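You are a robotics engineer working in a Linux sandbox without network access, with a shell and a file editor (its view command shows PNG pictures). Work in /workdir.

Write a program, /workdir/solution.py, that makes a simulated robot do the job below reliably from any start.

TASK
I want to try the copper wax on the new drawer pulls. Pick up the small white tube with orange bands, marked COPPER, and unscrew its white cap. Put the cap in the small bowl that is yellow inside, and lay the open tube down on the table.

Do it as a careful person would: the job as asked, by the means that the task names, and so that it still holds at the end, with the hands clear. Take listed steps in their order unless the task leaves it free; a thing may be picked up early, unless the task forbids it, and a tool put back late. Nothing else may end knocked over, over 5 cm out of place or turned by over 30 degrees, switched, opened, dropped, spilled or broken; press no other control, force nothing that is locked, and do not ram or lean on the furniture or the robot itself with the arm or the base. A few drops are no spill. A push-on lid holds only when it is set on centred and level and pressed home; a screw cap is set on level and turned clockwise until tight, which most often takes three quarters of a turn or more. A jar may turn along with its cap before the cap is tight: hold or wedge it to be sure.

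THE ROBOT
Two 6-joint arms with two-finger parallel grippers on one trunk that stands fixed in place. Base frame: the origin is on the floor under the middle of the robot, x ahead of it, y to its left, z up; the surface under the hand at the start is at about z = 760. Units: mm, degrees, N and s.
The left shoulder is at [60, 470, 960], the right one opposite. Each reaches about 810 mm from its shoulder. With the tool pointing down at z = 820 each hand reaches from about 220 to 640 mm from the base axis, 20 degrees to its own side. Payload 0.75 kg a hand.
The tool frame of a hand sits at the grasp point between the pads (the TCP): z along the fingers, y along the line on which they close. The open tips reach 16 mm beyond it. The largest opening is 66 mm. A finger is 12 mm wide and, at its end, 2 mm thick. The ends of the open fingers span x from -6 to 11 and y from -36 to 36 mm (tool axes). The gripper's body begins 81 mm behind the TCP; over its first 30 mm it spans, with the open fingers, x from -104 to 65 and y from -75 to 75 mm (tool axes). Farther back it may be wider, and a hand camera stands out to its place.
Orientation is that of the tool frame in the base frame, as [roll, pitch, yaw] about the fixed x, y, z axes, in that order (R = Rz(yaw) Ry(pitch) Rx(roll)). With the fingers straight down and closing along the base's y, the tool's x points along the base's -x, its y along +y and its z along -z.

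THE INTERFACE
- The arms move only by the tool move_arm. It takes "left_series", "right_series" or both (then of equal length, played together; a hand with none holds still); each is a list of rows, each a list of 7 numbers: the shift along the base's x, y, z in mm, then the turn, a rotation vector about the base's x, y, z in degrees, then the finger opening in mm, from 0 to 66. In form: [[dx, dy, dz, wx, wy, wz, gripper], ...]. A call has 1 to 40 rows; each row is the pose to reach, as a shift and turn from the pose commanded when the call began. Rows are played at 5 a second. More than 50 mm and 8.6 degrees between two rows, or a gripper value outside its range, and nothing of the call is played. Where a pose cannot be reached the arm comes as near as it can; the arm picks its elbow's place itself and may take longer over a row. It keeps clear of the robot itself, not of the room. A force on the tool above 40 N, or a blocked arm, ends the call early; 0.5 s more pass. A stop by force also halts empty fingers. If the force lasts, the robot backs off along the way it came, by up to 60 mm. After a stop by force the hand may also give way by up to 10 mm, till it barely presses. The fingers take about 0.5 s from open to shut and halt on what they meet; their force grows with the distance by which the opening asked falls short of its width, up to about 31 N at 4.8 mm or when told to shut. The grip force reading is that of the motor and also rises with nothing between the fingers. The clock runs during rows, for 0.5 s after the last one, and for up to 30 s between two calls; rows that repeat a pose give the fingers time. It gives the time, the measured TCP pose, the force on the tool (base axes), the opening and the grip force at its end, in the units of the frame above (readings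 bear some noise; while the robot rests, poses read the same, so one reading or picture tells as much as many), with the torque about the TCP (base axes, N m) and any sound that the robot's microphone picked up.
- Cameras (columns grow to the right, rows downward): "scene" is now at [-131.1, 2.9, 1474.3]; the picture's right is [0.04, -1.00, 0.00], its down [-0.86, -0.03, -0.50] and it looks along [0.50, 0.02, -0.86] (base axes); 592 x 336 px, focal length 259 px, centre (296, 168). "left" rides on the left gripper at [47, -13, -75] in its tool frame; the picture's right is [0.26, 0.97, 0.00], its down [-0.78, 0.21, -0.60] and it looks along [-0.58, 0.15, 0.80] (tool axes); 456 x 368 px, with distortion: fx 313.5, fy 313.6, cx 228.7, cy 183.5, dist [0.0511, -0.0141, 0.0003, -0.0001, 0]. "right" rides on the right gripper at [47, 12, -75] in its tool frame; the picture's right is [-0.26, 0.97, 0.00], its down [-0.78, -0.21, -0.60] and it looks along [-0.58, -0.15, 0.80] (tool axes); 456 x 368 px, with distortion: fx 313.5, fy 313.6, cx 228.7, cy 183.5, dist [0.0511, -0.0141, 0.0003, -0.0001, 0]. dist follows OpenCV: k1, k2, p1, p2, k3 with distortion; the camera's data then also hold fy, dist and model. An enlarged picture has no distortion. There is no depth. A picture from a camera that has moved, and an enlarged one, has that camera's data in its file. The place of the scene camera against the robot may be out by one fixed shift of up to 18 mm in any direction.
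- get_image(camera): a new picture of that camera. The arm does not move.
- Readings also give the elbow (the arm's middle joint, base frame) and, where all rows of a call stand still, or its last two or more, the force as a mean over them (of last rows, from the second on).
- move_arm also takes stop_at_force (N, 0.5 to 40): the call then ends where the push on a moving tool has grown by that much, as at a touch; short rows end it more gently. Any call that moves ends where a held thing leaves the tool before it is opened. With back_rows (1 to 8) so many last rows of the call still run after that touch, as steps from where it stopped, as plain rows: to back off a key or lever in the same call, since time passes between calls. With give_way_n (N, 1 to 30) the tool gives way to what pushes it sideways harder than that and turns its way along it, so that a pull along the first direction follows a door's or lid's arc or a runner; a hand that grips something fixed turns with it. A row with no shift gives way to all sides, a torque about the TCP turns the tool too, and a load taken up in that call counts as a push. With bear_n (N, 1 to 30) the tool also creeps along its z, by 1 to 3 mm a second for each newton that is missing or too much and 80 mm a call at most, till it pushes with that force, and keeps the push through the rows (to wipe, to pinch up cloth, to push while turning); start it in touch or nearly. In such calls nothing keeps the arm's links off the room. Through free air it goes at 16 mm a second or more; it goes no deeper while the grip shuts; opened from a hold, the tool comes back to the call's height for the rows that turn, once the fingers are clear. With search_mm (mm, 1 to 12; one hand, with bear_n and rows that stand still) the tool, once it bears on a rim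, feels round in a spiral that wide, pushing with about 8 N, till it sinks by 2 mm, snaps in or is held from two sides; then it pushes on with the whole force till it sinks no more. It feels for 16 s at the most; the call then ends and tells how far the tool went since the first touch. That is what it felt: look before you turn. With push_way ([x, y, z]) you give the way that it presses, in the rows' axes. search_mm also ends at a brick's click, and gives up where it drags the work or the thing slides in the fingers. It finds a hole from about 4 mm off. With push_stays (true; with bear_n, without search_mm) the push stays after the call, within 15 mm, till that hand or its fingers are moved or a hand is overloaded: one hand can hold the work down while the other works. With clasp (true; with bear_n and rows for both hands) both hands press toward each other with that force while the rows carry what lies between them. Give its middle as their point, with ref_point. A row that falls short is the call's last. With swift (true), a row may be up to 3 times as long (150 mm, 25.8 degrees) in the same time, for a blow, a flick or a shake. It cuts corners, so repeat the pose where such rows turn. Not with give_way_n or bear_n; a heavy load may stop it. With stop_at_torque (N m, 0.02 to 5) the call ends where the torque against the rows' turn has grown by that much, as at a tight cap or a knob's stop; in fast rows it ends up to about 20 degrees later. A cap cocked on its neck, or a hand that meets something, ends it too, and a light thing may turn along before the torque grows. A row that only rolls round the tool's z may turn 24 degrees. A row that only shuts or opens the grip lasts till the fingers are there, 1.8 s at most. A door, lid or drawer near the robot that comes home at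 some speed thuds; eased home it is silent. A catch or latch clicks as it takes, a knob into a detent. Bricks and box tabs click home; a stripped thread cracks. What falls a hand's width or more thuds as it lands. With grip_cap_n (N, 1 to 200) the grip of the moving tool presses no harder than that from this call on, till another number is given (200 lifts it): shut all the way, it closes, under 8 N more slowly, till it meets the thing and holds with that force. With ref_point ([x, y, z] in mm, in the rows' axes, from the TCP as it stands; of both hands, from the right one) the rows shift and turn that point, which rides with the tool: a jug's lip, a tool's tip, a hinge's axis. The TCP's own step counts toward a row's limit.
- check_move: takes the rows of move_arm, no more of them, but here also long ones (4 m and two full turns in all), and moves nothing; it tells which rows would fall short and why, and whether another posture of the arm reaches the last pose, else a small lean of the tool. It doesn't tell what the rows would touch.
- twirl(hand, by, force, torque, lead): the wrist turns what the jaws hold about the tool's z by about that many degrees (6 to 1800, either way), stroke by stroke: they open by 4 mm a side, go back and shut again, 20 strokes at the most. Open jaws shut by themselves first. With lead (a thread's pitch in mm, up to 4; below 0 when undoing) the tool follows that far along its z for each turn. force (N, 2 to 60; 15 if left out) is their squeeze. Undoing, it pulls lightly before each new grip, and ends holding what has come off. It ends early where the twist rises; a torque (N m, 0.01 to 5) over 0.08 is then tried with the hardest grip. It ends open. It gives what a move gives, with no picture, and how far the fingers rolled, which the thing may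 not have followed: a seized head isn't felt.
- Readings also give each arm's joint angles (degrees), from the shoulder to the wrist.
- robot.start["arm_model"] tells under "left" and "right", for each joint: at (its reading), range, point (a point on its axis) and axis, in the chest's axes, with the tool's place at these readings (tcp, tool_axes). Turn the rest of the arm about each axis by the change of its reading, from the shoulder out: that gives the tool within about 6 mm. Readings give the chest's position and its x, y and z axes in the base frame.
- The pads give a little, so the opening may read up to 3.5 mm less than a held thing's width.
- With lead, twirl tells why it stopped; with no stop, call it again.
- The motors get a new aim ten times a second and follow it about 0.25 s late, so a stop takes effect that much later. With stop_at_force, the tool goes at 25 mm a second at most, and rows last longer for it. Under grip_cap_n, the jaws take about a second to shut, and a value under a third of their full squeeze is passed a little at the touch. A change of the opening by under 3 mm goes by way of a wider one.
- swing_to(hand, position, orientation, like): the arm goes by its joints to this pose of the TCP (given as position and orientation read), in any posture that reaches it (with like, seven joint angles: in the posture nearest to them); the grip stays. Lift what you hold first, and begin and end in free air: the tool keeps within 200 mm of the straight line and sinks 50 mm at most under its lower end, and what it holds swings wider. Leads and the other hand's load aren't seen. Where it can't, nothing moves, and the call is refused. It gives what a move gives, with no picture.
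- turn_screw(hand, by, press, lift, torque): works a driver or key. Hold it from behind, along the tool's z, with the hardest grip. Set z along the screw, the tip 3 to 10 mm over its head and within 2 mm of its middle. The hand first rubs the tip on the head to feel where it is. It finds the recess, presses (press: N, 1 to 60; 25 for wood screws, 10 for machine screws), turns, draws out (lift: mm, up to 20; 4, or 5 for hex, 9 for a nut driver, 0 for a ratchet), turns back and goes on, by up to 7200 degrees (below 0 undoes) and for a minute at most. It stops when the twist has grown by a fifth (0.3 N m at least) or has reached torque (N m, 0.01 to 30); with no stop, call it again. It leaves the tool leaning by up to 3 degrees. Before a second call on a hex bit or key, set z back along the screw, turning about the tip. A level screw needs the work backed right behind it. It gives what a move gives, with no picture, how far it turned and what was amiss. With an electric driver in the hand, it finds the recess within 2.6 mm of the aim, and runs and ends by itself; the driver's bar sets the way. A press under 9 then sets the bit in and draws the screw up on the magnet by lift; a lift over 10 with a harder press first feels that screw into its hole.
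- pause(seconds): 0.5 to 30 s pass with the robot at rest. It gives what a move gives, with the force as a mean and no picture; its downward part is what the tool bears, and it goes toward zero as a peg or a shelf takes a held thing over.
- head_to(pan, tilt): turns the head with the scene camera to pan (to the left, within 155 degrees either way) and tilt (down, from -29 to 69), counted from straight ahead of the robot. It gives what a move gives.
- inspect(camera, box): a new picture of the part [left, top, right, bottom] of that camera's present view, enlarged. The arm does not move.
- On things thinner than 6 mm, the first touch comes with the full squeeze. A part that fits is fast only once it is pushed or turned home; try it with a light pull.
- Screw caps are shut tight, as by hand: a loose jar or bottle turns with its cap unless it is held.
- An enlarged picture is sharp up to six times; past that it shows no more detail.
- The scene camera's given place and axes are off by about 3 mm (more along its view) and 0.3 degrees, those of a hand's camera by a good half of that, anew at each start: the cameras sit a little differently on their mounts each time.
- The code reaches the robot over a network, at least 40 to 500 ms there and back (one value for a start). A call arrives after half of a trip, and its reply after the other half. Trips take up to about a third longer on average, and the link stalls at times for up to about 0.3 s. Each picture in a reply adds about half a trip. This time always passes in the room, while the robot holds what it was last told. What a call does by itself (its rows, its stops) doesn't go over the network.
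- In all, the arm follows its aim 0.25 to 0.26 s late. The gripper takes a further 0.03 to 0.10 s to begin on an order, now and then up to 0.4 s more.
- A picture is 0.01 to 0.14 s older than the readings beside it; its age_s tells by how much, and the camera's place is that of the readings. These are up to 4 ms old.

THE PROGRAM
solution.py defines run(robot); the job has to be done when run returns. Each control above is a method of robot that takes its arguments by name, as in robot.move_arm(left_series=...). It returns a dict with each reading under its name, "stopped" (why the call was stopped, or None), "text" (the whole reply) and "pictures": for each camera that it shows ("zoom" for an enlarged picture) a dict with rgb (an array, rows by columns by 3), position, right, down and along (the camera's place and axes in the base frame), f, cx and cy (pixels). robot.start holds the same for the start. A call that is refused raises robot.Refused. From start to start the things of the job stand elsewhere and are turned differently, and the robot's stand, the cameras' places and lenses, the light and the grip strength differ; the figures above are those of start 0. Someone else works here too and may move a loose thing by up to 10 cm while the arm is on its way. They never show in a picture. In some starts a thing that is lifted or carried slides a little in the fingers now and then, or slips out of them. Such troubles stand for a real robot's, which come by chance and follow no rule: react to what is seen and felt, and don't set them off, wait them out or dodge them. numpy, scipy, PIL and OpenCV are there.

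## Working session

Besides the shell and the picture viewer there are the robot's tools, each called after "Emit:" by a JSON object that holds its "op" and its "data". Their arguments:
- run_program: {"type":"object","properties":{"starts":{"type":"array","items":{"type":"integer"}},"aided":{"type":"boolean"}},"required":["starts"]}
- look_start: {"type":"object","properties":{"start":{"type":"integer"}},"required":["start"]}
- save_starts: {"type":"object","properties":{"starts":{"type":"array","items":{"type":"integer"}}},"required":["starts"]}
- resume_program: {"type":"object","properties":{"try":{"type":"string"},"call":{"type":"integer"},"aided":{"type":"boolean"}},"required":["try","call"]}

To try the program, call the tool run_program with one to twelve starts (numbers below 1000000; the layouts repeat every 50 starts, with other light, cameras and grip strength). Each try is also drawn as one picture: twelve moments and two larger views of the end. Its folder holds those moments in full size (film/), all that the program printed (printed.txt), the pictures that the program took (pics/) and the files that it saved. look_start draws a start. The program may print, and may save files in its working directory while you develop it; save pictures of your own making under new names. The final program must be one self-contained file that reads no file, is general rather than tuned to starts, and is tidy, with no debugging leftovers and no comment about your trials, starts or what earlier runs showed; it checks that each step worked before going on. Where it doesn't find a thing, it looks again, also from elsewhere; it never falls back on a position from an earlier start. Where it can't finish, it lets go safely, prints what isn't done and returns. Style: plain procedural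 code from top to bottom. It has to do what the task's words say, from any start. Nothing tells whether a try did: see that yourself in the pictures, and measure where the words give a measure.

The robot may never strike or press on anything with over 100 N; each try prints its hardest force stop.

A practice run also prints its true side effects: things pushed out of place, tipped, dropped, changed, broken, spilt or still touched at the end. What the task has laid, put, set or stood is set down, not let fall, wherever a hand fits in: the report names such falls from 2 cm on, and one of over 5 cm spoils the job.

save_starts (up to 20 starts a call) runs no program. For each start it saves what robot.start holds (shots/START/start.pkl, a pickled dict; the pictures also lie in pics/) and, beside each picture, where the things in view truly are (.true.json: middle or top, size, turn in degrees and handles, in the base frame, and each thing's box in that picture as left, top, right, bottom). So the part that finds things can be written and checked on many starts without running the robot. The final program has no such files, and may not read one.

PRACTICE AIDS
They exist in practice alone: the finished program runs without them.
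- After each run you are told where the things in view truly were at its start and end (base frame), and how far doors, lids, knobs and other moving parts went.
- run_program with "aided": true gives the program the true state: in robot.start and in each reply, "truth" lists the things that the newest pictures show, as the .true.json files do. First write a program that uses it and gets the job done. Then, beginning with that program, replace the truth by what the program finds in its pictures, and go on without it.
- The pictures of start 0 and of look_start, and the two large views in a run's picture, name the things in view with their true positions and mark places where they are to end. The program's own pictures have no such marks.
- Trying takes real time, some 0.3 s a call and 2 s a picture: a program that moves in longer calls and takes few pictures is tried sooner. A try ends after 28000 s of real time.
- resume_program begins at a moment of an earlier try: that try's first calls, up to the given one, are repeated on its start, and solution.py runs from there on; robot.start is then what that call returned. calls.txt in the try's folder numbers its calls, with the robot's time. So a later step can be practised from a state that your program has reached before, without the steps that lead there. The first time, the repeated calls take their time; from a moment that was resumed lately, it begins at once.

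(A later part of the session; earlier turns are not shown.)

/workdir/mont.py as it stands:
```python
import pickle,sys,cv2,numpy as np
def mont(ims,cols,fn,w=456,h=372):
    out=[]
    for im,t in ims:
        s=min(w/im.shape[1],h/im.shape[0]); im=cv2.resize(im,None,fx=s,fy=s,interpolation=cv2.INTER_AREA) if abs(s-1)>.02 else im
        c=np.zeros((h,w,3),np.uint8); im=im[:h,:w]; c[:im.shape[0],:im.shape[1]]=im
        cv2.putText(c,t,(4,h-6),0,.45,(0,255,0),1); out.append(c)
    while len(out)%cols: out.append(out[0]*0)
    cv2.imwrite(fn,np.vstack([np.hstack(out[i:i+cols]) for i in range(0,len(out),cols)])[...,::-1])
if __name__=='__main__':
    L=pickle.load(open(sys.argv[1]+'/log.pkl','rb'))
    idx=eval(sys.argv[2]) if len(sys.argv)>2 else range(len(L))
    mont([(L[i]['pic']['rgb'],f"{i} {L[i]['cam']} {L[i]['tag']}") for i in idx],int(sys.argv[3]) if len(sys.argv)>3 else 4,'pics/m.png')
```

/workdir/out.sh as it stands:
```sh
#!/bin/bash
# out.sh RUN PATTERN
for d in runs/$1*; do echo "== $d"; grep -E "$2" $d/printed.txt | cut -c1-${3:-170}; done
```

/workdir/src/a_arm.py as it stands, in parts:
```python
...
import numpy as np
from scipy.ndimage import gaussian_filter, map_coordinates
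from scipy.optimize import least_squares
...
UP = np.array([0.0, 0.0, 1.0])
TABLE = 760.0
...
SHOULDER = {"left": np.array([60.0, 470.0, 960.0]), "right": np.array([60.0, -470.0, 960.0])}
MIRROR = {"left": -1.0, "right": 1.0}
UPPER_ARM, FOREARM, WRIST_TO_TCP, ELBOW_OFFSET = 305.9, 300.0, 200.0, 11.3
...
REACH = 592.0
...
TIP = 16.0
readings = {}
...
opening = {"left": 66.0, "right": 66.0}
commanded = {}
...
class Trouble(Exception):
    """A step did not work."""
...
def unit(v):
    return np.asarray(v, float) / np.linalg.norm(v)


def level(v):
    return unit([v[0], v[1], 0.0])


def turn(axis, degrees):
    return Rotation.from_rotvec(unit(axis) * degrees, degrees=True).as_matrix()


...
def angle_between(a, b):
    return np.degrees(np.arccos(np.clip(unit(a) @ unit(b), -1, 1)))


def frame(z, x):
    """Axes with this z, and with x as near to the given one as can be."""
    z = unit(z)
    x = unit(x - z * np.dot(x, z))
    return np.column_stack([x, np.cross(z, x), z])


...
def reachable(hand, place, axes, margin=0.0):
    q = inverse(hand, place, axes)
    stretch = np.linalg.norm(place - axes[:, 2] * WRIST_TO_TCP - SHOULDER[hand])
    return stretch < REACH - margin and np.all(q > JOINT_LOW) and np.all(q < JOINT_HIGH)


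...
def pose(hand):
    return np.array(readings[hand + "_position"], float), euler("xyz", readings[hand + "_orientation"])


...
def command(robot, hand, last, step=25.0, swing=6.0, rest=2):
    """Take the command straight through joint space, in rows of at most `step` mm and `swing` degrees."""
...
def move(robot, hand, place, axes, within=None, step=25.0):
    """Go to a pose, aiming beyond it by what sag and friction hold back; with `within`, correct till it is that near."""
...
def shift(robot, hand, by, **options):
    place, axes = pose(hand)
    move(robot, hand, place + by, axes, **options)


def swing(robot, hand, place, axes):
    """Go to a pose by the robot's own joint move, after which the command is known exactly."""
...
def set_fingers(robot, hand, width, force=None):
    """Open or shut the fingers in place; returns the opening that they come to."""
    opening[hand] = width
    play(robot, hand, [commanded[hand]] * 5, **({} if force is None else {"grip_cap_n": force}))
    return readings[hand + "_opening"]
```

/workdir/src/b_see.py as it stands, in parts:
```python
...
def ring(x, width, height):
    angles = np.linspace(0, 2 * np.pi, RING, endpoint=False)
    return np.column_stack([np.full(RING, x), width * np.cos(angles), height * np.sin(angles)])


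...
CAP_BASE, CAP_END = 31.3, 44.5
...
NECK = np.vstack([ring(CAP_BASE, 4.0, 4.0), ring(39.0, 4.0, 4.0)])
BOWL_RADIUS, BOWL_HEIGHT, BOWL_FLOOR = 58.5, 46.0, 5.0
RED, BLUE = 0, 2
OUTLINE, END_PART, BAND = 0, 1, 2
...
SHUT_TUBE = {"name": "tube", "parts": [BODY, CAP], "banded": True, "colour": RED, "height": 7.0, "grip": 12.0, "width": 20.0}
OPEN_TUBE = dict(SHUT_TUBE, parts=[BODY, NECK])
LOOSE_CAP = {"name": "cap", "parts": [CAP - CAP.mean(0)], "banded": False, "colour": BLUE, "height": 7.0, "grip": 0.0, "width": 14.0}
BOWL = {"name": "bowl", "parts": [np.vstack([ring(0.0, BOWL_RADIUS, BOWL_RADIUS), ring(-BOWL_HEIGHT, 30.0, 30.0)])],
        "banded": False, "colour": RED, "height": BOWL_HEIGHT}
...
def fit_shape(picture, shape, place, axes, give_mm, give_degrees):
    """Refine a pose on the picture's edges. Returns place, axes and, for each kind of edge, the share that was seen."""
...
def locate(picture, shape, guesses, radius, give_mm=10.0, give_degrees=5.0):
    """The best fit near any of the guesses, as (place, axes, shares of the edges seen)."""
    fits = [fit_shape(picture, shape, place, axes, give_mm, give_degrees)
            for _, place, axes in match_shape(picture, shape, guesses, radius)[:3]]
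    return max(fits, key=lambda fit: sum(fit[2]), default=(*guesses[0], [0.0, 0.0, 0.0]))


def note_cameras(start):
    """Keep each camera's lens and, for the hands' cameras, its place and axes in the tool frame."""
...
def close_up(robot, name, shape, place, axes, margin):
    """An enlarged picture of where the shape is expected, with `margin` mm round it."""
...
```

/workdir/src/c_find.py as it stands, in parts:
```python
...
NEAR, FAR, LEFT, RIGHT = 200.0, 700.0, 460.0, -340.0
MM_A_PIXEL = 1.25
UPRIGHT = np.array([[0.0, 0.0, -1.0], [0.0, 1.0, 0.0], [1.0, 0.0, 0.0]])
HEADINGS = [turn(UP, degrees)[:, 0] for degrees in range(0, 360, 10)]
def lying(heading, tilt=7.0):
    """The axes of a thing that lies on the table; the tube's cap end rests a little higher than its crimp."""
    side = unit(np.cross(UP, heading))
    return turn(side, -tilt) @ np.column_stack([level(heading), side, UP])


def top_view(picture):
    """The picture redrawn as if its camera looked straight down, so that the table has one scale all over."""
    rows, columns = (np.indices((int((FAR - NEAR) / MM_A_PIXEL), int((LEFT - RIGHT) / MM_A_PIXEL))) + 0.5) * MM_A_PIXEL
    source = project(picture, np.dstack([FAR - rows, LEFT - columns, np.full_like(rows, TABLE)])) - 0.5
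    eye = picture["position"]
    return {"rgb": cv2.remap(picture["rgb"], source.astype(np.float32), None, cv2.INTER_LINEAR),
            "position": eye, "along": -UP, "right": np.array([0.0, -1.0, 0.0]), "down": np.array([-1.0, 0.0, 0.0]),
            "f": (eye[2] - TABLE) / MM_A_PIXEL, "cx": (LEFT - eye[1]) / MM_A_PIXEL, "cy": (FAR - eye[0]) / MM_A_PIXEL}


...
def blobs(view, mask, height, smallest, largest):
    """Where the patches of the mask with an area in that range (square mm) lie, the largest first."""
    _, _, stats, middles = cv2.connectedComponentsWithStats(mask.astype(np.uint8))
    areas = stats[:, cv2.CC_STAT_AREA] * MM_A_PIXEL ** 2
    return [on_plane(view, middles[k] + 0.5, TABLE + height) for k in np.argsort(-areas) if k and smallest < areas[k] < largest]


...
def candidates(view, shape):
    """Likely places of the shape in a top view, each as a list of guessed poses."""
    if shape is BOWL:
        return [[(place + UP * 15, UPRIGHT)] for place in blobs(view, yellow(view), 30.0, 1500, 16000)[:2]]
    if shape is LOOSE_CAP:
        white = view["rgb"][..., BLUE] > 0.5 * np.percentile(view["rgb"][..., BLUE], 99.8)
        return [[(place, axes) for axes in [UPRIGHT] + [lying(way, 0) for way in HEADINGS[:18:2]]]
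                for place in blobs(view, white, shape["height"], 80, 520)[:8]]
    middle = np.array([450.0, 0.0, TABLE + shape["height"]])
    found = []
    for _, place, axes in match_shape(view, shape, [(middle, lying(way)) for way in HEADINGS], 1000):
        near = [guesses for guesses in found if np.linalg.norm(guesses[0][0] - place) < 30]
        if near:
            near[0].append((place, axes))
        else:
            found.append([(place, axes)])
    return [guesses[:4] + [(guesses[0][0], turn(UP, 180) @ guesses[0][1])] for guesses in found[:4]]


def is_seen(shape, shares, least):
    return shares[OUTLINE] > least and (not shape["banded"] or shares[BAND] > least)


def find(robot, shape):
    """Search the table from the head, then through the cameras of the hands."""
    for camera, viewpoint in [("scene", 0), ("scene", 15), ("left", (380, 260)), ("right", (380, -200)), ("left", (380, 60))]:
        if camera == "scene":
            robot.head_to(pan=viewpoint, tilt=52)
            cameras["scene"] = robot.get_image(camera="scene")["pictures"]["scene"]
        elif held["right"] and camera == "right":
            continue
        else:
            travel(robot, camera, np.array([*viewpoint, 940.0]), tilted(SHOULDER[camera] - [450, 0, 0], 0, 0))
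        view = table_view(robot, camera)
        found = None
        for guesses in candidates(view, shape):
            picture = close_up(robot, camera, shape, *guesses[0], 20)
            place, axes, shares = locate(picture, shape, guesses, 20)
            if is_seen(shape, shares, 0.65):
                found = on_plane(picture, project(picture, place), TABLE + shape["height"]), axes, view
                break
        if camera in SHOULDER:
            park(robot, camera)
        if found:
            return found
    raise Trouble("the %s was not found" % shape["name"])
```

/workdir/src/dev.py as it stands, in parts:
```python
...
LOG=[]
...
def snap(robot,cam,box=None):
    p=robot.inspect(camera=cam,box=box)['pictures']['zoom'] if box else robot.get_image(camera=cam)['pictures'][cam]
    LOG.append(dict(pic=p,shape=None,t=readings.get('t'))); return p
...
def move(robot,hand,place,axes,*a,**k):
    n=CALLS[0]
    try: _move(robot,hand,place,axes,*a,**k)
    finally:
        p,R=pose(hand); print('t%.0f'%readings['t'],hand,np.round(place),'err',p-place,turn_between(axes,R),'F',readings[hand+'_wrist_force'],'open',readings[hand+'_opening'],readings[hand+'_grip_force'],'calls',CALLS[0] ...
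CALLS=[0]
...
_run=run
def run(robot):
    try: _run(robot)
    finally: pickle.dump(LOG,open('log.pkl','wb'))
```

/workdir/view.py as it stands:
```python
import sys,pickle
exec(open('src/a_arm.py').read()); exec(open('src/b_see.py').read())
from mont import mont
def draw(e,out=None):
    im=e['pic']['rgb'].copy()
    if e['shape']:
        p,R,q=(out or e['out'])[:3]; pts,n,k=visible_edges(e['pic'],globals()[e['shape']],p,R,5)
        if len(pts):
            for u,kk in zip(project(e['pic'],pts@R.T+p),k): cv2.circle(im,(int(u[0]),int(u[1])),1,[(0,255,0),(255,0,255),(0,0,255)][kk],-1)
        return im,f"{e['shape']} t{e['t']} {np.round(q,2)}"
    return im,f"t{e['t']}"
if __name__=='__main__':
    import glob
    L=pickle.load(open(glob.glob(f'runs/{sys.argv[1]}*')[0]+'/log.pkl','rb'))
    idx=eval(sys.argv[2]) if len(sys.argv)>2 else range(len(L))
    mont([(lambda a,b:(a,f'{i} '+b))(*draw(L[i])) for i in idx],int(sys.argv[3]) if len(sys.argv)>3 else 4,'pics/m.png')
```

Emit:
{"op": "run_program", "data": {"starts": [3,14,15,29], "aided": true}}

```text
start 3: the program ran to its end; ended at 12 s after 10 calls; force stops 0; side effects: none; picture: runs/018_start3/film.png
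truly, at the start (base frame, mm): copper wax tube middle [412.0, -23.0, 767.0], turned -135.0 degrees; small bowl middle [372.0, 120.0, 783.0], turned 101.0 degrees; tube cap middle [385.0, 3.0, 772.0], turned -135.0 degrees; empty sleeve middle [560.0, -278.0, 761.0]; pull sleeve middle [620.0, -93.0, 770.0]; wrapped cup pull middle [622.0, -104.0, 772.0], turned 100.0 degrees; cup pull middle [620.0, 218.0, 771.0], turned 10.0 degrees; wrapped cup pull middle [630.0, 93.0, 772.0], turned -110.0 degrees; pull sleeve middle [627.0, 82.0, 770.0]; pull sleeve middle [732.0, -250.0, 770.0]; wrapped cup pull middle [743.0, -247.0, 772.0], turned -165.0 degrees
truly, at the end (base frame, mm): copper wax tube middle [412.0, -23.0, 767.0], turned -135.0 degrees; small bowl middle [372.0, 120.0, 783.0], turned 101.0 degrees; empty sleeve middle [560.0, -278.0, 761.0]; cross screwdriver middle [600.0, -600.0, 775.0], turned -80.0 degrees; cup pull middle [620.0, 218.0, 771.0], turned 10.0 degrees
  see 0 BOWL [343.8 123.8 827.9] ax [ -9.  -3. 100.] d [-8.1 -6.1 22.9] q [66.  0.  0.] 0.3s
FOUND small bowl [-12.7   7.9  23. ] -162.66153882174606
  see 2 SHUT_TUBE [397.6 -13.4 776.9] ax [-72.  69.  13.] d [-8.   0.5  9.9] q [100. 100.  99.] 1.2s
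FOUND copper wax tube [-7.1  9.4  0. ] 136.19306769237912

start 14: the program ran to its end; ended at 11 s after 10 calls; force stops 0; side effects: none; picture: runs/018_start14/film.png
truly, at the start (base frame, mm): copper wax tube middle [412.0, -23.0, 767.0], turned -135.0 degrees; small bowl middle [335.0, 258.0, 783.0], turned -66.0 degrees; tube cap middle [385.0, 3.0, 772.0], turned -135.0 degrees; pull sleeve middle [627.0, 82.0, 770.0]; wrapped cup pull middle [630.0, 93.0, 772.0], turned -110.0 degrees; cup pull middle [620.0, 218.0, 771.0], turned 10.0 degrees; empty sleeve middle [560.0, -278.0, 761.0]; pull sleeve middle [620.0, -93.0, 770.0]; wrapped cup pull middle [622.0, -104.0, 772.0], turned 100.0 degrees
truly, at the end (base frame, mm): copper wax tube middle [412.0, -23.0, 767.0], turned -135.0 degrees; small bowl middle [335.0, 258.0, 783.0], turned -66.0 degrees; empty sleeve middle [560.0, -278.0, 761.0]; cross screwdriver middle [600.0, -600.0, 775.0], turned -80.0 degrees; cup pull middle [620.0, 218.0, 771.0], turned 10.0 degrees
  see 0 BOWL [325.9 243.1 829.7] ax [-9. -5. 99.] d [ -8.9 -16.6  24.7] q [66.  0.  0.] 0.4s
FOUND small bowl [ 7.1 -6.2 23. ] -148.18685851923408
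  see 2 SHUT_TUBE [413.8 -26.6 780.9] ax [-71.  69.  13.] d [-9.9  1.1 13.9] q [100. 100.  95.] 1.4s
FOUND copper wax tube [12.4 -4.1  0. ] 136.05915519562743

start 15: the program crashed; ended at 7 s after 10 calls; force stops 0; side effects: none; picture: runs/018_start15/film.png
truly, at the start (base frame, mm): copper wax tube middle [512.0, -73.0, 767.0], turned -135.0 degrees; small bowl middle [550.0, 158.0, 783.0], turned -22.0 degrees; empty sleeve middle [660.0, -328.0, 761.0]; pull sleeve middle [727.0, 32.0, 770.0]; wrapped cup pull middle [730.0, 43.0, 772.0], turned -110.0 degrees; cup pull middle [720.0, 168.0, 771.0], turned 10.0 degrees
truly, at the end (base frame, mm): copper wax tube middle [512.0, -73.0, 767.0], turned -135.0 degrees; small bowl middle [550.0, 158.0, 783.0], turned -22.0 degrees; empty sleeve middle [660.0, -328.0, 761.0]
  see 0 BOWL [504.1 147.9 835.1] ax [ -7.  -3. 100.] d [-28.7 -13.6  30.1] q [61.  0.  0.] 0.4s
  see 1 BOWL [504.7 148.8 834.1] ax [ -8.  -2. 100.] d [-30.2 -11.4  29.1] q [60.  0.  0.] 0.5s
Traceback (most recent call last):
  File "solution.py", line 509, in run
    try: _run(robot)
         ~~~~^^^^^^^
  File "solution.py", line 474, in run
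    p,A,v=find(robot,sh); LOG.append(dict(pic=v,shape=None,t=0))
          ~~~~^^^^^^^^^^
  File "solution.py", line 455, in find
    travel(robot, camera, np.array([*viewpoint, 940.0]), tilted(SHOULDER[camera] - [450, 0, 0], 0, 0))
    ^^^^^^
NameError: name 'travel' is not defined

start 29: the program ran to its end; ended at 19 s after 14 calls; force stops 0; side effects: none; picture: runs/018_start29/film.png
truly, at the start (base frame, mm): copper wax tube middle [462.0, -73.0, 767.0], turned -135.0 degrees; small bowl middle [480.0, 65.0, 783.0], turned -124.0 degrees; tube cap middle [435.0, -47.0, 772.0], turned -135.0 degrees; wrapped cup pull middle [680.0, 43.0, 772.0], turned -110.0 degrees; pull sleeve middle [677.0, 32.0, 770.0]; cup pull middle [670.0, 168.0, 771.0], turned 10.0 degrees; empty sleeve middle [610.0, -328.0, 761.0]; pull sleeve middle [669.0, -143.0, 770.0]
truly, at the end (base frame, mm): copper wax tube middle [462.0, -73.0, 767.0], turned -135.0 degrees; small bowl middle [480.0, 65.0, 783.0], turned -124.0 degrees; empty sleeve middle [610.0, -328.0, 761.0]; tube cap middle [435.0, -47.0, 772.0], turned -135.0 degrees
  see 0 BOWL [443.9  60.8 836.4] ax [-12.  -1.  99.] d [-24.4  -6.8  31.4] q [64.  0.  0.] 0.3s
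  see 1 BOWL [443.9  62.5 838.1] ax [-12.  -0.  99.] d [-27.   -4.8  33.1] q [66.  0.  0.] 0.2s
FOUND small bowl [-7.9 -0.5 23. ] -179.03218391277198
  see 3 SHUT_TUBE [451.2 -73.8 777.7] ax [-71.  69.  11.] d [-8.5  2.4 10.7] q [100. 100. 100.] 1.1s
FOUND copper wax tube [-2.1 -1.9  0. ] 135.6306722756377
```

```bash
cd /workdir && python3 - <<'E'
import glob,pickle
exec(open('view.py').read().split("if __name__")[0])
ims=[]
for s in (3,14,29):
    L=pickle.load(open(f'runs/018_start{s}/log.pkl','rb'))
    ims+=[draw(L[0]),draw(L[-2]),draw(L[-1])]
mont(ims,3,'pics/m.png',592,380)
E
```

```text
(no output)
```

View /workdir/pics/m.png

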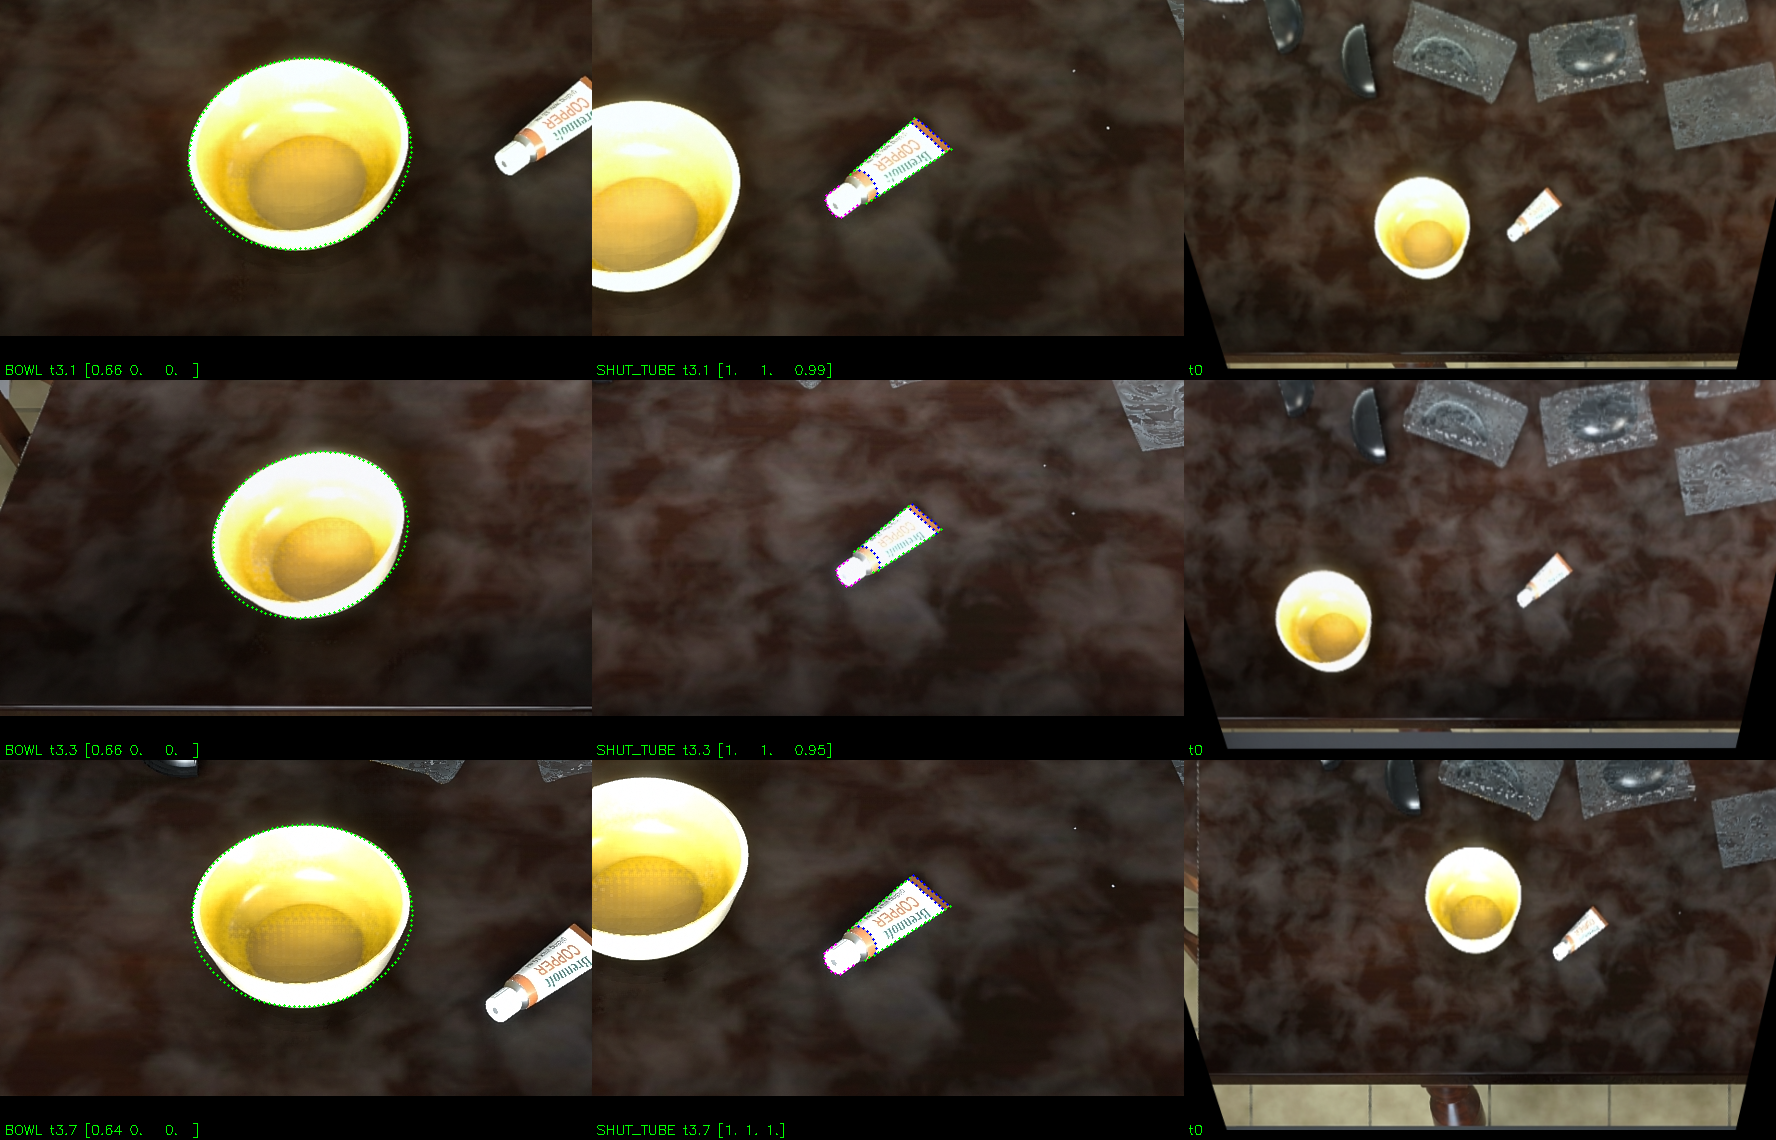

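```bash
cd /workdir && cat > t4.py <<'E'
import glob,pickle
exec(open('view.py').read().split("if __name__")[0]); exec(open('src/c_find.py').read())
E=[pickle.load(open(f'runs/018_start{s}/log.pkl','rb')) for s in (3,14,15,29)]
best=[]
for R in (57.5,58.5):
  for h,r in ((34,44),(34,47),(34,50),(38,42),(38,45),(38,48),(42,40),(42,43),(46,36),(46,40)):
    sh=dict(BOWL,parts=[np.vstack([ring(0,R,R),ring(-h,r,r)])])
    o=[fit_shape(L[0]['pic'],sh,L[0]['out'][0]-UP*0,UPRIGHT,30,.3) for L in E]
    best.append((np.mean([x[2][0] for x in o]).round(2),R,h,r,[round(x[0][2]) for x in o]))
for b in sorted(best,reverse=True)[:8]: print(b)
ims=[]
for L in (E[0],E[1],E[3]):
    v=L[-1]['pic']; g=gaussian_filter(v['rgb'].astype(np.float32).mean(2),0.8); e=np.hypot(*np.gradient(g))
    print(np.percentile(e,[50,75,90,95]))
    ims+=[(v['rgb'],''),(np.dstack([(e>3)*255,(e>4.5)*255,(e>7)*255]).astype(np.uint8),'')]
mont(ims,2,'pics/m.png',640,400)
E
python3 t4.py
```

```text
(np.float64(0.87), 57.5, 34, 44, [837, 839, 838, 841])
(np.float64(0.82), 58.5, 34, 44, [828, 830, 828, 832])
(np.float64(0.8), 58.5, 38, 42, [827, 829, 827, 830])
(np.float64(0.8), 58.5, 34, 47, [824, 827, 823, 828])
(np.float64(0.78), 57.5, 38, 42, [836, 839, 838, 841])
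(np.float64(0.76), 58.5, 42, 40, [826, 828, 827, 830])
(np.float64(0.76), 57.5, 42, 43, [836, 839, 839, 841])
(np.float64(0.76), 57.5, 38, 45, [835, 838, 838, 841])
[ 1.42399657  2.42717701  5.11693611 11.98549838]
[ 1.50684702  2.74189264  6.1656723  12.62363725]
[ 1.45336628  2.45478773  4.86110458 11.21147742]
```

View /workdir/pics/m.png

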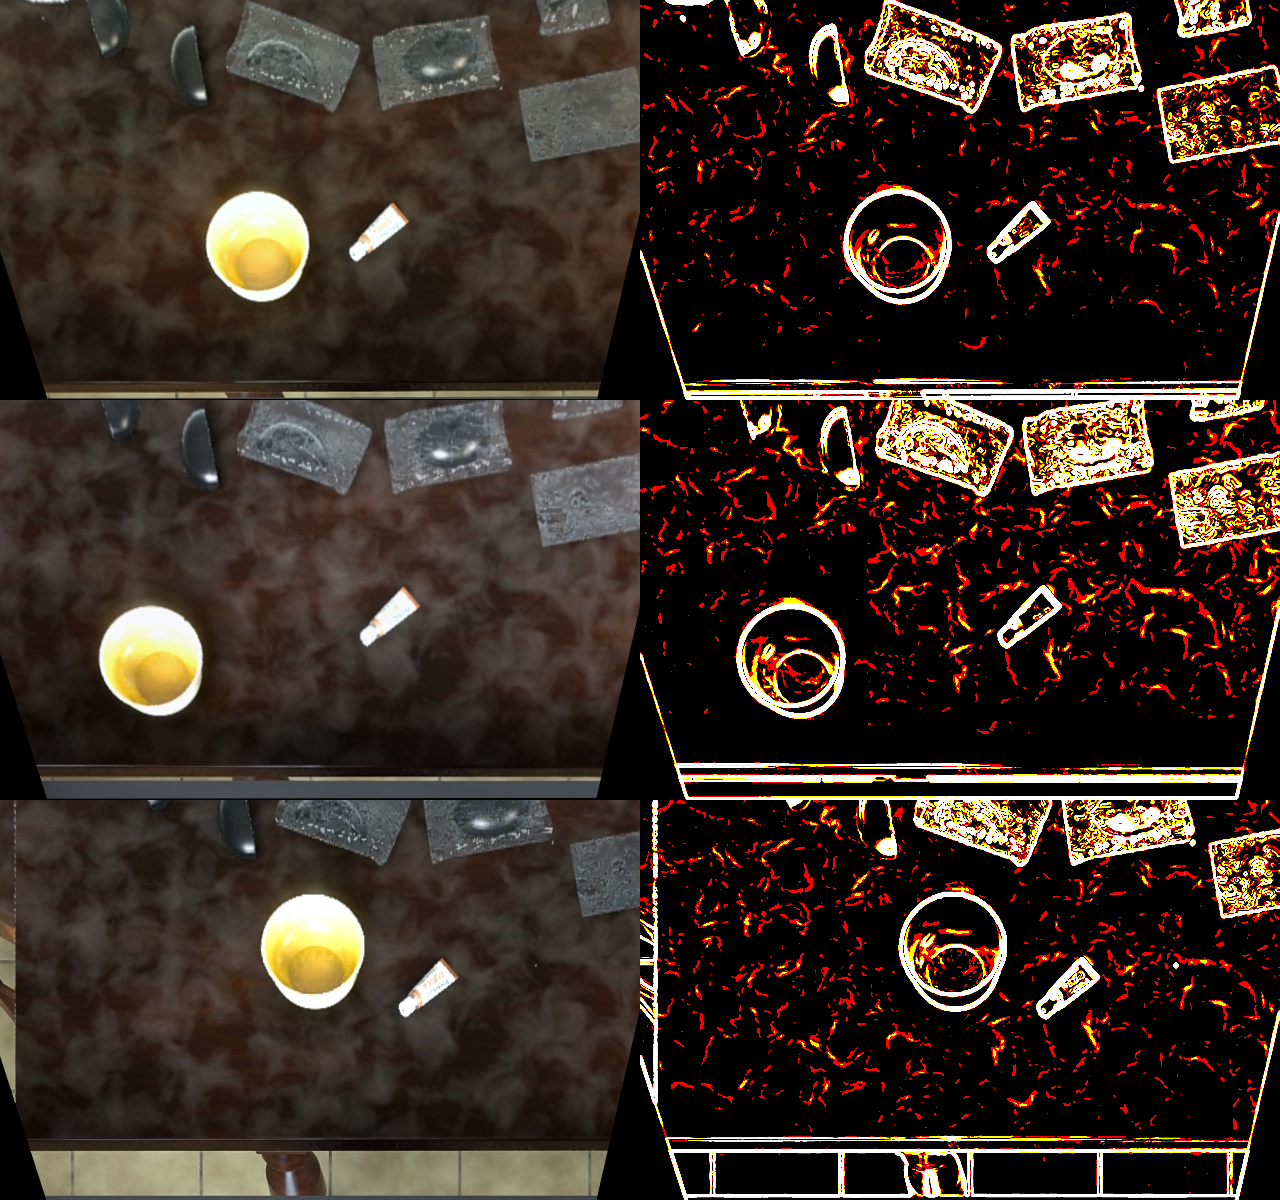

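```bash
cd /workdir && python3 - <<'E'
s=open('src/b_see.py').read()
s=s.replace("BOWL_RADIUS, BOWL_HEIGHT, BOWL_FLOOR = 58.5, 46.0, 5.0","BOWL_RADIUS, BOWL_HEIGHT, BOWL_FLOOR = 59.3, 46.0, 5.0")
s=s.replace("ring(-BOWL_HEIGHT, 30.0, 30.0)","ring(-34.0, 45.0, 45.0)")
open('src/b_see.py','w').write(s)
s=open('src/a_arm.py').read()
s=s.replace("from scipy.ndimage import gaussian_filter, map_coordinates","from scipy.ndimage import distance_transform_edt, gaussian_filter, map_coordinates")
open('src/a_arm.py','w').write(s)
s=open('src/c_find.py').read()
s=s.replace("is_seen(shape, shares, 0.65)","is_seen(shape, shares, 0.55)")
s=s.replace('''def is_seen(''','''def free_spot(view, tube, bowl, wished):
    """A place near the wished one where the table is bare all round. The tube itself does not count as being in the way."""
    slope = np.hypot(*np.gradient(gaussian_filter(view["rgb"].astype(np.float32).mean(2), 0.8)))
    _, labels, stats, _ = cv2.connectedComponentsWithStats((slope > 5 * np.median(slope)).astype(np.uint8))
    rows, columns = (np.indices(slope.shape) + 0.5) * MM_A_PIXEL

    def away(place):
        return np.hypot(FAR - rows - place[0], LEFT - columns - place[1])

    edges = (labels > 0) & (stats[labels, cv2.CC_STAT_AREA] > 50) & (away(tube) > 55)
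    room = np.minimum(distance_transform_edt(~edges) * MM_A_PIXEL, away(bowl) - BOWL_RADIUS)
    score = np.minimum(room, 85) - 0.3 * away(wished) - 2 * np.maximum(away(SHOULDER["right"]) - 560, 0)
    best = np.unravel_index(score.argmax(), score.shape)
    return np.array([FAR - rows[best], LEFT - columns[best], TABLE])


def is_seen(''')
open('src/c_find.py','w').write(s)
E
cat > src/d_pick.py <<'E'


def look(robot, hand, shape, guesses, radius, least=0.35, give_degrees=5.0):
    """Measure the pose of a thing with a hand's camera."""
    picture = close_up(robot, hand, shape, *guesses[0], 0.7 * radius)
    place, axes, shares = locate(picture, shape, guesses, radius, give_degrees=give_degrees)
    if not is_seen(shape, shares, least):
        raise Trouble("the %s hand does not see the %s where it should be" % (hand, shape["name"]))
    return place, axes


def has_cap(robot, camera, place, axes):
    picture = close_up(robot, camera, SHUT_TUBE, place, axes, 12)
    with_cap, without = (locate(picture, shape, [(place, axes)], 12)[2][END_PART] for shape in (SHUT_TUBE, OPEN_TUBE))
    return with_cap > without


# ---------------------------------------------------------------- picking up and setting down

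CARRY = 850.0
OTHER = {"left": "right", "right": "left"}
# Points in the tool frame: the front of the gripper's body, its camera, and the backs of its fingers.
GRIPPER = np.array([[x, y, -81.0] for x in (-104, -60, -20, 20, 65) for y in (-75, -25, 25, 75)] + [[65.0, 0.0, -60.0]]
                   + [[0.0, side * y, z] for y, z in ((28, -10), (36, -35), (48, -60)) for side in (1, -1)])

held = {"left": None, "right": None}
job = {"cap": "on the tube", "turned": 0.0, "tube laid": False}


def tilted(heading, lean, roll):
    """A tool that points down with its camera towards the heading, its fingers leant that way and rolled about it."""
    return turn(level(heading), roll) @ frame(-UP + level(heading) * np.tan(np.radians(lean)), level(heading))


def fingertips(width):
    return np.array([[x, side * (width / 2 + 2), TIP] for x in (-6.0, 6.0) for side in (1, -1)])


def too_low(tcp, tool):
    """By how many mm the gripper comes too near to the table or to the bowl."""
    points = tcp + GRIPPER @ tool.T
    over_bowl = np.linalg.norm((points - job["bowl"])[:, :2], axis=1) < BOWL_RADIUS + 15
    return max(0.0, np.max(TABLE + np.where(over_bowl, BOWL_HEIGHT + 8, 15) - points[:, 2]))


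def within_reach(hand, place, axes):
    while np.linalg.norm(place - axes[:, 2] * WRIST_TO_TCP - SHOULDER[hand]) > REACH + 6:
        place = place + 2 * level(SHOULDER[hand] - place)
    return place


def rise(robot, hand):
    place, axes = pose(hand)
    if place[2] < CARRY - 15:
        move(robot, hand, within_reach(hand, np.array([place[0], place[1], CARRY]), axes), axes, step=12)


def travel(robot, hand, place, axes):
    rise(robot, hand)
    move(robot, hand, within_reach(hand, place, axes), axes)


def parked(hand):
    return np.array([300.0, -400 * MIRROR[hand], 1000.0]), tilted([-1, 0, 0], 0, 0)


def park(robot, hand):
    """Take an empty hand out of the way and out of the head's view; a hand that holds something waits over the table."""
    place, axes = parked(hand)
    if held[hand]:
        place, axes = np.array([job["spot"][0], -190 * MIRROR[hand], CARRY + 20]), pose(hand)[1]
    if np.linalg.norm(pose(hand)[0] - place) > 25:
        travel(robot, hand, place, axes)


def backed_off(tcp, tool, back):
    """A place behind the given one from which the hand's camera has it well in view."""
    return tcp + back * (0.4 * tool[:, 0] - tool[:, 2])


def grip_pose(hand, shape, place, axes, style):
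    yaw, lean, roll = style
    standing = abs(axes[2, 0]) > 0.7
    tool = tilted(turn(UP, yaw) @ (SHOULDER[hand] - place if standing else axes[:, 0]), lean, roll)
    tcp = place + axes[:, 0] * shape["grip"] - tool[:, 2] * 9.5
    under = place[2] - shape["height"] + 0.5 - (tcp + fingertips(shape["width"] + 16) @ tool.T)[:, 2].min()
    return tcp + tool[:, 2] / tool[2, 2] * max(under, 0.0), tool


def plan_grip(hand, shape, place, axes, bound_for, margin):
    """The best (cost, style) of grip: one that can be carried to `bound_for`, or with None one that leaves the cap free."""
    if bound_for is None:
        yaws, leans = [0], range(0, 21, 4)
    else:
        yaws, leans = range(0, 360, 180 if shape["banded"] else 90), range(-36, 37, 4)
    plans = [(np.inf, None)]
    for style in [(yaw, lean, roll) for yaw in yaws for lean in leans for roll in range(-10, 11, 2)]:
        tcp, tool = grip_pose(hand, shape, place, axes, style)
        if reachable(hand, tcp, tool, margin):
            cost = 2 * abs(style[2]) + 2 * too_low(tcp, tool)
            if bound_for is None:
                cost += abs(style[1] - 12) / 2
            else:
                cost += abs(style[1]) / 4 + style[0] / 60 + 15 * (not reachable(hand, tcp + (bound_for - place) * [1, 1, 0], tool, 5))
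            plans.append((cost, style))
    return min(plans, key=lambda plan: plan[0])


def note_held(hand, shape, place, axes):
    tcp, tool = pose(hand)
    held[hand] = {**(held[hand] or {"table": TABLE}), "shape": shape, "place": tool.T @ (place - tcp), "axes": tool.T @ axes}


def carried(hand):
    tcp, tool = pose(hand)
    return tcp + tool @ held[hand]["place"], tool @ held[hand]["axes"]


def check_held(robot, hand):
    """Make sure that the thing is between the fingers, and measure how a tube sits there now."""
    shape = held[hand]["shape"]
    if not 9 < readings[hand + "_opening"] < shape["width"] + 10:
        raise Trouble("the %s is not in the %s hand" % (shape["name"], hand))
    if shape["banded"]:
        place, axes = carried(hand)
        turns = [turn(pose(hand)[1][:, 1], degrees) for degrees in (0, -10, 10, -20, 20)]
        note_held(hand, shape, *look(robot, hand, shape, [(place, t @ axes) for t in turns], 25, least=0.25))


def take(robot, hand, shape, place, axes, force, bound_for=None):
    """Pick a thing off the table, measuring its place again at every step down."""
    park(robot, OTHER[hand])
    opening[hand] = shape["width"] + 16
    back = 85
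    for step in range(10):
        if step < 2:
            style = plan_grip(hand, shape, place, axes, bound_for, 0)[1] or plan_grip(hand, shape, place, axes, bound_for, -7)[1]
        if style is None:
            job["out of reach"] = True
            raise Trouble("the %s hand cannot reach the %s" % (hand, shape["name"]))
        tcp, tool = grip_pose(hand, shape, place, axes, style)
        if step == 0:
            travel(robot, hand, backed_off(tcp, tool, back), tool)
        else:
            move(robot, hand, within_reach(hand, backed_off(tcp, tool, back), tool), tool, within=4 if back > 20 else 1.5, step=15)
        turns = [turn(UP, degrees) for degrees in (0, -7, 7)]
        place, axes = look(robot, hand, shape, [(place, t @ axes) for t in turns], 45 if back > 20 else 20)
        off = np.linalg.norm(backed_off(*grip_pose(hand, shape, place, axes, style), back) - pose(hand)[0])
        if back == 0 and off < 3:
            break
        if back < 20 and off > 8:
            shift(robot, hand, UP * 30)
            back = 40
        else:
            back = {85: 40, 40: 15}.get(back, 0)
    else:
        raise Trouble("the %s hand does not settle on the %s" % (hand, shape["name"]))
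    set_fingers(robot, hand, 0, force)
    note_held(hand, shape, place, axes)
    held[hand]["table"] = place[2] - shape["height"]
    check_held(robot, hand)
    rise(robot, hand)
    check_held(robot, hand)


def plan_setting_down(hand, spot):
    """The tool's pose in which the held thing lies as flat as it can, just over the table at the spot."""
    thing = held[hand]
    points = np.vstack([np.vstack(thing["shape"]["parts"]) @ thing["axes"].T + thing["place"], fingertips(36)])
    heading = np.cross(pose(hand)[1][:, 1], -UP)
    plans = []
    for yaw in range(-60, 61, 20):
        for lean, roll in [(lean, roll) for lean in range(-36, 37, 4) for roll in range(-8, 9, 4)]:
            tool = tilted(turn(UP, yaw) @ heading, lean, roll)
            tcp = spot - tool @ thing["place"]
            tcp[2] = thing["table"] + 2.5 - (points @ tool[2]).min()
            if reachable(hand, tcp, tool):
                awkward = not reachable("right", spot + UP * 20, tilted(tool @ thing["axes"][:, 0], 4, 0))
                cost = tcp[2] + tool[2] @ thing["place"] + 0.2 * abs(roll) + 0.03 * abs(yaw) + 2 * too_low(tcp, tool)
                plans.append((cost + 20 * awkward, tcp, tool))
    if not plans:
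        raise Trouble("the %s hand cannot reach the free place on the table" % hand)
    return min(plans, key=lambda plan: plan[0])[1:]


def set_down(robot, hand, spot):
    """Lay the held thing on the table, let go, and see that it lies there; returns its pose."""
    tcp, tool = plan_setting_down(hand, spot)
    travel(robot, hand, np.array([tcp[0], tcp[1], max(CARRY, tcp[2] + 30)]), tool)
    move(robot, hand, within_reach(hand, tcp + UP * 30, tool), tool, step=12)
    check_held(robot, hand)
    tcp, tool = plan_setting_down(hand, spot)
    move(robot, hand, tcp + UP * 8, tool, step=8)
    move(robot, hand, tcp, tool, within=1.5, step=8)
    shape, (place, axes) = held[hand]["shape"], carried(hand)
    place[2] = held[hand]["table"] + shape["height"]
    set_fingers(robot, hand, shape["width"] + 16)
    held[hand] = None
    move(robot, hand, within_reach(hand, tcp - tool[:, 2] * 30, tool), tool, step=10)
    move(robot, hand, within_reach(hand, backed_off(tcp, tool, 75), tool), tool)
    return look(robot, hand, shape, poses_on_table(shape, place, axes[:, 0]), 40)
E
cat > src/e_job.py <<'E'


# ---------------------------------------------------------------- the job

BENCH = np.array([420.0, -60.0, TABLE])
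# Squeeze in N: more than about 8 N presses wax out of the tube once its cap is loose.
FIRM, GENTLE, HARDEST = 18.0, 6.0, 200.0
STROKE_FROM, STROKE_TO = -150.0, 160.0
CAP_IN_FINGERS = 11.0


def tube_force():
    return FIRM if job["cap"] == "on the tube" and job["turned"] < 100 else GENTLE


def fetch_tube(robot):
    """Get the tube into the right hand, moving it nearer first if that hand cannot grip it well where it lies."""
    for hand in SHOULDER:
        park(robot, hand)
    shape = SHUT_TUBE if job["cap"] == "on the tube" else OPEN_TUBE
    place, axes, view = find(robot, shape)
    job["view"], job["tube"] = view, place
    job["spot"] = free_spot(view, place, job["bowl"], BENCH)
    if job.pop("out of reach", False) or plan_grip("right", shape, place, axes, None, 0)[0] > 15:
        hand = min((h for h in SHOULDER if not held[h]), key=lambda h: plan_grip(h, shape, place, axes, job["spot"], 0)[0])
        take(robot, hand, shape, place, axes, tube_force(), bound_for=job["spot"])
        place, axes = set_down(robot, hand, job["spot"])
        place, axes = job["spot"] + UP * shape["height"], lying(axes[:, 0])
    take(robot, "right", shape, place, axes, tube_force())


def hold_out_tube(robot):
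    """Hold the tube over the free spot with its cap pointing up towards the left shoulder."""
    along = held["right"]["axes"][:, 0]
    if angle_between(along, [1, 0, 0]) > 25 or np.linalg.norm(held["right"]["place"] - [-12, 0, 8]) > 12:
        set_down(robot, "right", job["spot"])
        raise Trouble("the tube sat badly in the hand")
    place = np.array([job["spot"][0], job["spot"][1], TABLE + 110])
    side = unit(np.cross(UP, SHOULDER["left"] - place))
    way = turn(side, -55) @ level(SHOULDER["left"] - place)
    move(robot, "right", place, frame(way, side) @ frame(along, np.array([0.0, -1.0, 0.0])).T, within=20)
    check_held(robot, "right")


def cap_grip_pose(place, axes, back):
    tool = frame(-axes[:, 0], -UP)
    return place + axes[:, 0] * (CAP_END - CAP_IN_FINGERS + TIP + back) + tool[:, 0] * 25 * (back > 20), tool


def close_in_on_cap(robot, place, axes, steps):
    """Bring the open left fingers round the cap, in line with the tube; returns the tube's pose as that hand sees it."""
    for step, back in enumerate(steps + [0, 0, 0]):
        move(robot, "left", *cap_grip_pose(place, axes, back), within=4 if back > 20 else 1.5)
        angles = (0, -5, 5, -10, 10) if back > 20 else (0,)
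        cap = place + axes[:, 0] * 35
        turns = [turn(axes[:, 1], a) @ turn(axes[:, 2], b) for a in angles for b in angles]
        place, axes = look(robot, "left", SHUT_TUBE, [(cap + t @ (place - cap), t @ axes) for t in turns],
                           30 if back > 20 else 15, least=0.25, give_degrees=5 if back > 20 else 0.5)
        if step >= len(steps) and np.linalg.norm(cap_grip_pose(place, axes, 0)[0] - pose("left")[0]) < 2:
            return place, axes
    raise Trouble("the left hand does not settle on the cap")


def roll_left_wrist(robot, to):
    command(robot, "left", np.append(commanded["left"][:5], to), swing=12)


def cap_comes_away(robot):
    """Pull lightly on the cap and tell whether it leaves the tube; if not, take the pull off again."""
    before = commanded["left"]
    out = -pose("left")[1][:, 2]
    apart = pose("left")[0] - carried("right")[0]
    shift(robot, "left", out * 10, step=3)
    check_held(robot, "right")
    if (pose("left")[0] - carried("right")[0] - apart) @ out > 4.5:
        return True
    command(robot, "left", before)
    return False


def unscrew(robot):
    hold_out_tube(robot)
    opening["left"] = 36
    place, axes = close_in_on_cap(robot, *carried("right"), [35, 16])
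    for stroke in range(5):
        straight = commanded["left"][5]
        roll_left_wrist(robot, STROKE_FROM)
        if not 11 < set_fingers(robot, "left", 0, HARDEST) < 17:
            raise Trouble("the left hand has missed the cap")
        note_held("left", SHUT_TUBE, place, axes)
        job["turned"] += STROKE_TO - STROKE_FROM
        roll_left_wrist(robot, STROKE_TO)
        set_fingers(robot, "right", 0, tube_force())
        check_held(robot, "right")
        if cap_comes_away(robot):
            break
        set_fingers(robot, "left", 30)
        held["left"] = None
        roll_left_wrist(robot, straight)
        place, axes = close_in_on_cap(robot, place, axes, [])
    else:
        raise Trouble("the cap does not come off")
    job["cap"] = "off"
    held["right"]["shape"] = OPEN_TUBE
    tcp, tool = pose("left")
    note_held("left", LOOSE_CAP, tcp + tool[:, 2] * (TIP - CAP_IN_FINGERS + (CAP_END - CAP_BASE) / 2), tool @ UPRIGHT)
    shift(robot, "left", -tool[:, 2] * 35, step=6)
    check_held(robot, "left")
    check_held(robot, "right")
    if has_cap(robot, "right", *carried("right")):
        raise Trouble("the cap is still on the tube")


def release_pose(bowl):
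    """The pose in which the left hand holds the cap just over the bottom of the bowl."""
    for lean in range(0, -37, -4):
        tool = tilted(SHOULDER["left"] - bowl, lean, 0)
        tcp = bowl + UP * (BOWL_FLOOR - BOWL_HEIGHT + LOOSE_CAP["height"] + 4) - tool @ held["left"]["place"]
        if reachable("left", tcp, tool, 5):
            return tcp, tool
    raise Trouble("the left hand cannot reach the bowl")


def put_cap_in_bowl(robot):
    park(robot, "right")
    bowl, axes = job["bowl"], UPRIGHT
    tcp, tool = release_pose(bowl)
    travel(robot, "left", backed_off(tcp, tool, 130), tool)
    for back in (65, 0):
        bowl, axes = look(robot, "left", BOWL, [(bowl, axes)], 40, give_degrees=3)
        tcp, tool = release_pose(bowl)
        move(robot, "left", backed_off(tcp, tool, back), tool, within=3, step=12)
    snap(robot, "left")
    job["bowl"] = bowl
    check_held(robot, "left")
    place = carried("left")[0]
    set_fingers(robot, "left", 26)
    held["left"] = None
    move(robot, "left", within_reach("left", tcp - tool[:, 2] * 25, tool), tool, step=10)
    move(robot, "left", within_reach("left", backed_off(tcp, tool, 70), tool), tool)
    look(robot, "left", LOOSE_CAP, poses_on_table(LOOSE_CAP, place, None), 30)
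    job["cap"] = "in the bowl"
    park(robot, "left")


def work(robot):
    """Do whatever is still to be done."""
    if "bowl" not in job:
        job["bowl"] = find(robot, BOWL)[0]
    if job["cap"] == "on the tube":
        if not held["right"]:
            fetch_tube(robot)
        unscrew(robot)
    if job["cap"] == "off":
        put_cap_in_bowl(robot)
    if not held["right"]:
        fetch_tube(robot)
    set_down(robot, "right", free_spot(job["view"], job["tube"], job["bowl"], job["spot"]))
    job["tube laid"] = True
    park(robot, "right")


def run(robot):
    readings.update(robot.start)
    note_cameras(robot.start)
    for hand in SHOULDER:
        swing(robot, hand, *parked(hand))
    try:
        work(robot)
        print("DONE")
    except Trouble as trouble:
        print("TROUBLE", trouble)
        for camera in ("scene", "left", "right"):
            snap(robot, camera)
E
python3 - <<'E'
s=open('/workdir/src/c_find.py').read()
s=s.replace('''def top_view(''','''def poses_on_table(shape, place, heading):
    """The ways in which a thing may have come to rest: a tube near the given heading, the cap standing or lying any way."""
    if shape["banded"]:
        return [(place, lying(turn(UP, degrees) @ heading)) for degrees in (0, -8, 8, -16, 16)]
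    return [(place, UPRIGHT)] + [(place, lying(way, 0)) for way in HEADINGS[:18:2]]


def top_view(''')
s=s.replace('''        return [[(place, axes) for axes in [UPRIGHT] + [lying(way, 0) for way in HEADINGS[:18:2]]]
                for place in blobs(view, white, shape["height"], 80, 520)[:8]]''','''        return [poses_on_table(shape, place, None) for place in blobs(view, white, shape["height"], 80, 520)[:8]]''')
open('/workdir/src/c_find.py','w').write(s)
s=open('/workdir/src/dev.py').read()
s=s.replace('''def run(robot):
    try: _run(robot)
    finally: pickle.dump(LOG,open('log.pkl','wb'))''','''def run(robot):
    import sys,io
    so=sys.stdout; sys.stdout=buf=io.StringIO()
    try: _run(robot)
    finally:
        sys.stdout=so; pickle.dump(LOG,open('log.pkl','wb')); open('trace.txt','w').write(buf.getvalue())
        print('\\n'.join(l[:150] for l in buf.getvalue().split('\\n') if l and not l.startswith(('  ','t'+'='))))
def _wrap(name,show):
    f=globals()[name]
    def g(*a,**k):
        out=f(*a,**k); print('   ',name,show(out,*a,**k)); return out
    globals()[name]=g
_wrap('plan_grip',lambda o,h,*a:(h,round(float(o[0]),1),o[1]))
_wrap('free_spot',lambda o,*a:o)
_wrap('set_fingers',lambda o,r,h,w,force=None:(h,w,force,o,readings[h+'_grip_force']))
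_wrap('check_held',lambda o,r,h:'%s %s %s %s'%(h,held[h]['place'],held[h]['axes'][:,0]*100,held[h]['axes'][:,1]*100))
_wrap('cap_comes_away',lambda o,r:o)
_wrap('has_cap',lambda o,*a:o)''')
s=s.replace("print('t%.0f'%readings['t']","print('t=%.0f'%readings['t']")
open('/workdir/src/dev.py','w').write(s)
E
cat > mk.sh <<'E'
#!/bin/bash
cd /workdir; cat src/a_arm.py src/b_see.py src/c_find.py src/d_pick.py src/e_job.py "$@" > solution.py; python3 -c "import ast;ast.parse(open('solution.py').read())"; wc -l solution.py
E
chmod +x mk.sh; ./mk.sh src/dev.py
sed -i 's#printed.txt#trace.txt#' out.sh
python3 - <<'E'
import os,time; os.chdir('/workdir')
exec(''.join(open('src/'+f).read() for f in ('a_arm.py','b_see.py','c_find.py','d_pick.py','e_job.py')))
job['bowl']=np.array([450,200,806.])
for x in (412,462,512):
  for y in (-73,-23,27):
    p=np.array([x,y,767.]);A=lying([-1,1,0]); t=time.time()
    print(x,y,plan_grip('right',SHUT_TUBE,p,A,None,0),plan_grip('left',SHUT_TUBE,p,A,BENCH,0),plan_grip('right',SHUT_TUBE,p,A,BENCH,0),round(time.time()-t,1))
R=tilted([-1,1,0],12,0); print(np.cross(R[:,1],-UP),R[:,0])
E
```

```text
915 solution.py
412 -73 (0.0, (0, 12, 0)) (4.0, (0, -16, 0)) (0.0, (0, 0, 0)) 0.6
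412 -23 (0.0, (0, 12, 0)) (3.0, (0, -12, 0)) (0.0, (0, 0, 0)) 1.0
412 27 (8.0, (0, 12, -4)) (3.0, (0, -12, 0)) (11.0, (0, 12, -4)) 1.1
462 -73 (0.0, (0, 12, 0)) (6.0, (0, -24, 0)) (0.0, (0, 0, 0)) 0.9
462 -23 (8.0, (0, 12, -4)) (3.0, (0, -12, 0)) (8.0, (0, 0, -4)) 0.5
462 27 (inf, None) (3.0, (0, -12, 0)) (inf, None) 0.5
512 -73 (8.0, (0, 12, -4)) (8.0, (0, -32, 0)) (8.0, (0, 0, -4)) 0.5
512 -23 (inf, None) (5.0, (0, -20, 0)) (inf, None) 0.6
512 27 (inf, None) (3.0, (0, -12, 0)) (inf, None) 0.5
[-0.70710678  0.70710678  0.        ] [-0.6916548   0.6916548   0.20791169]
```

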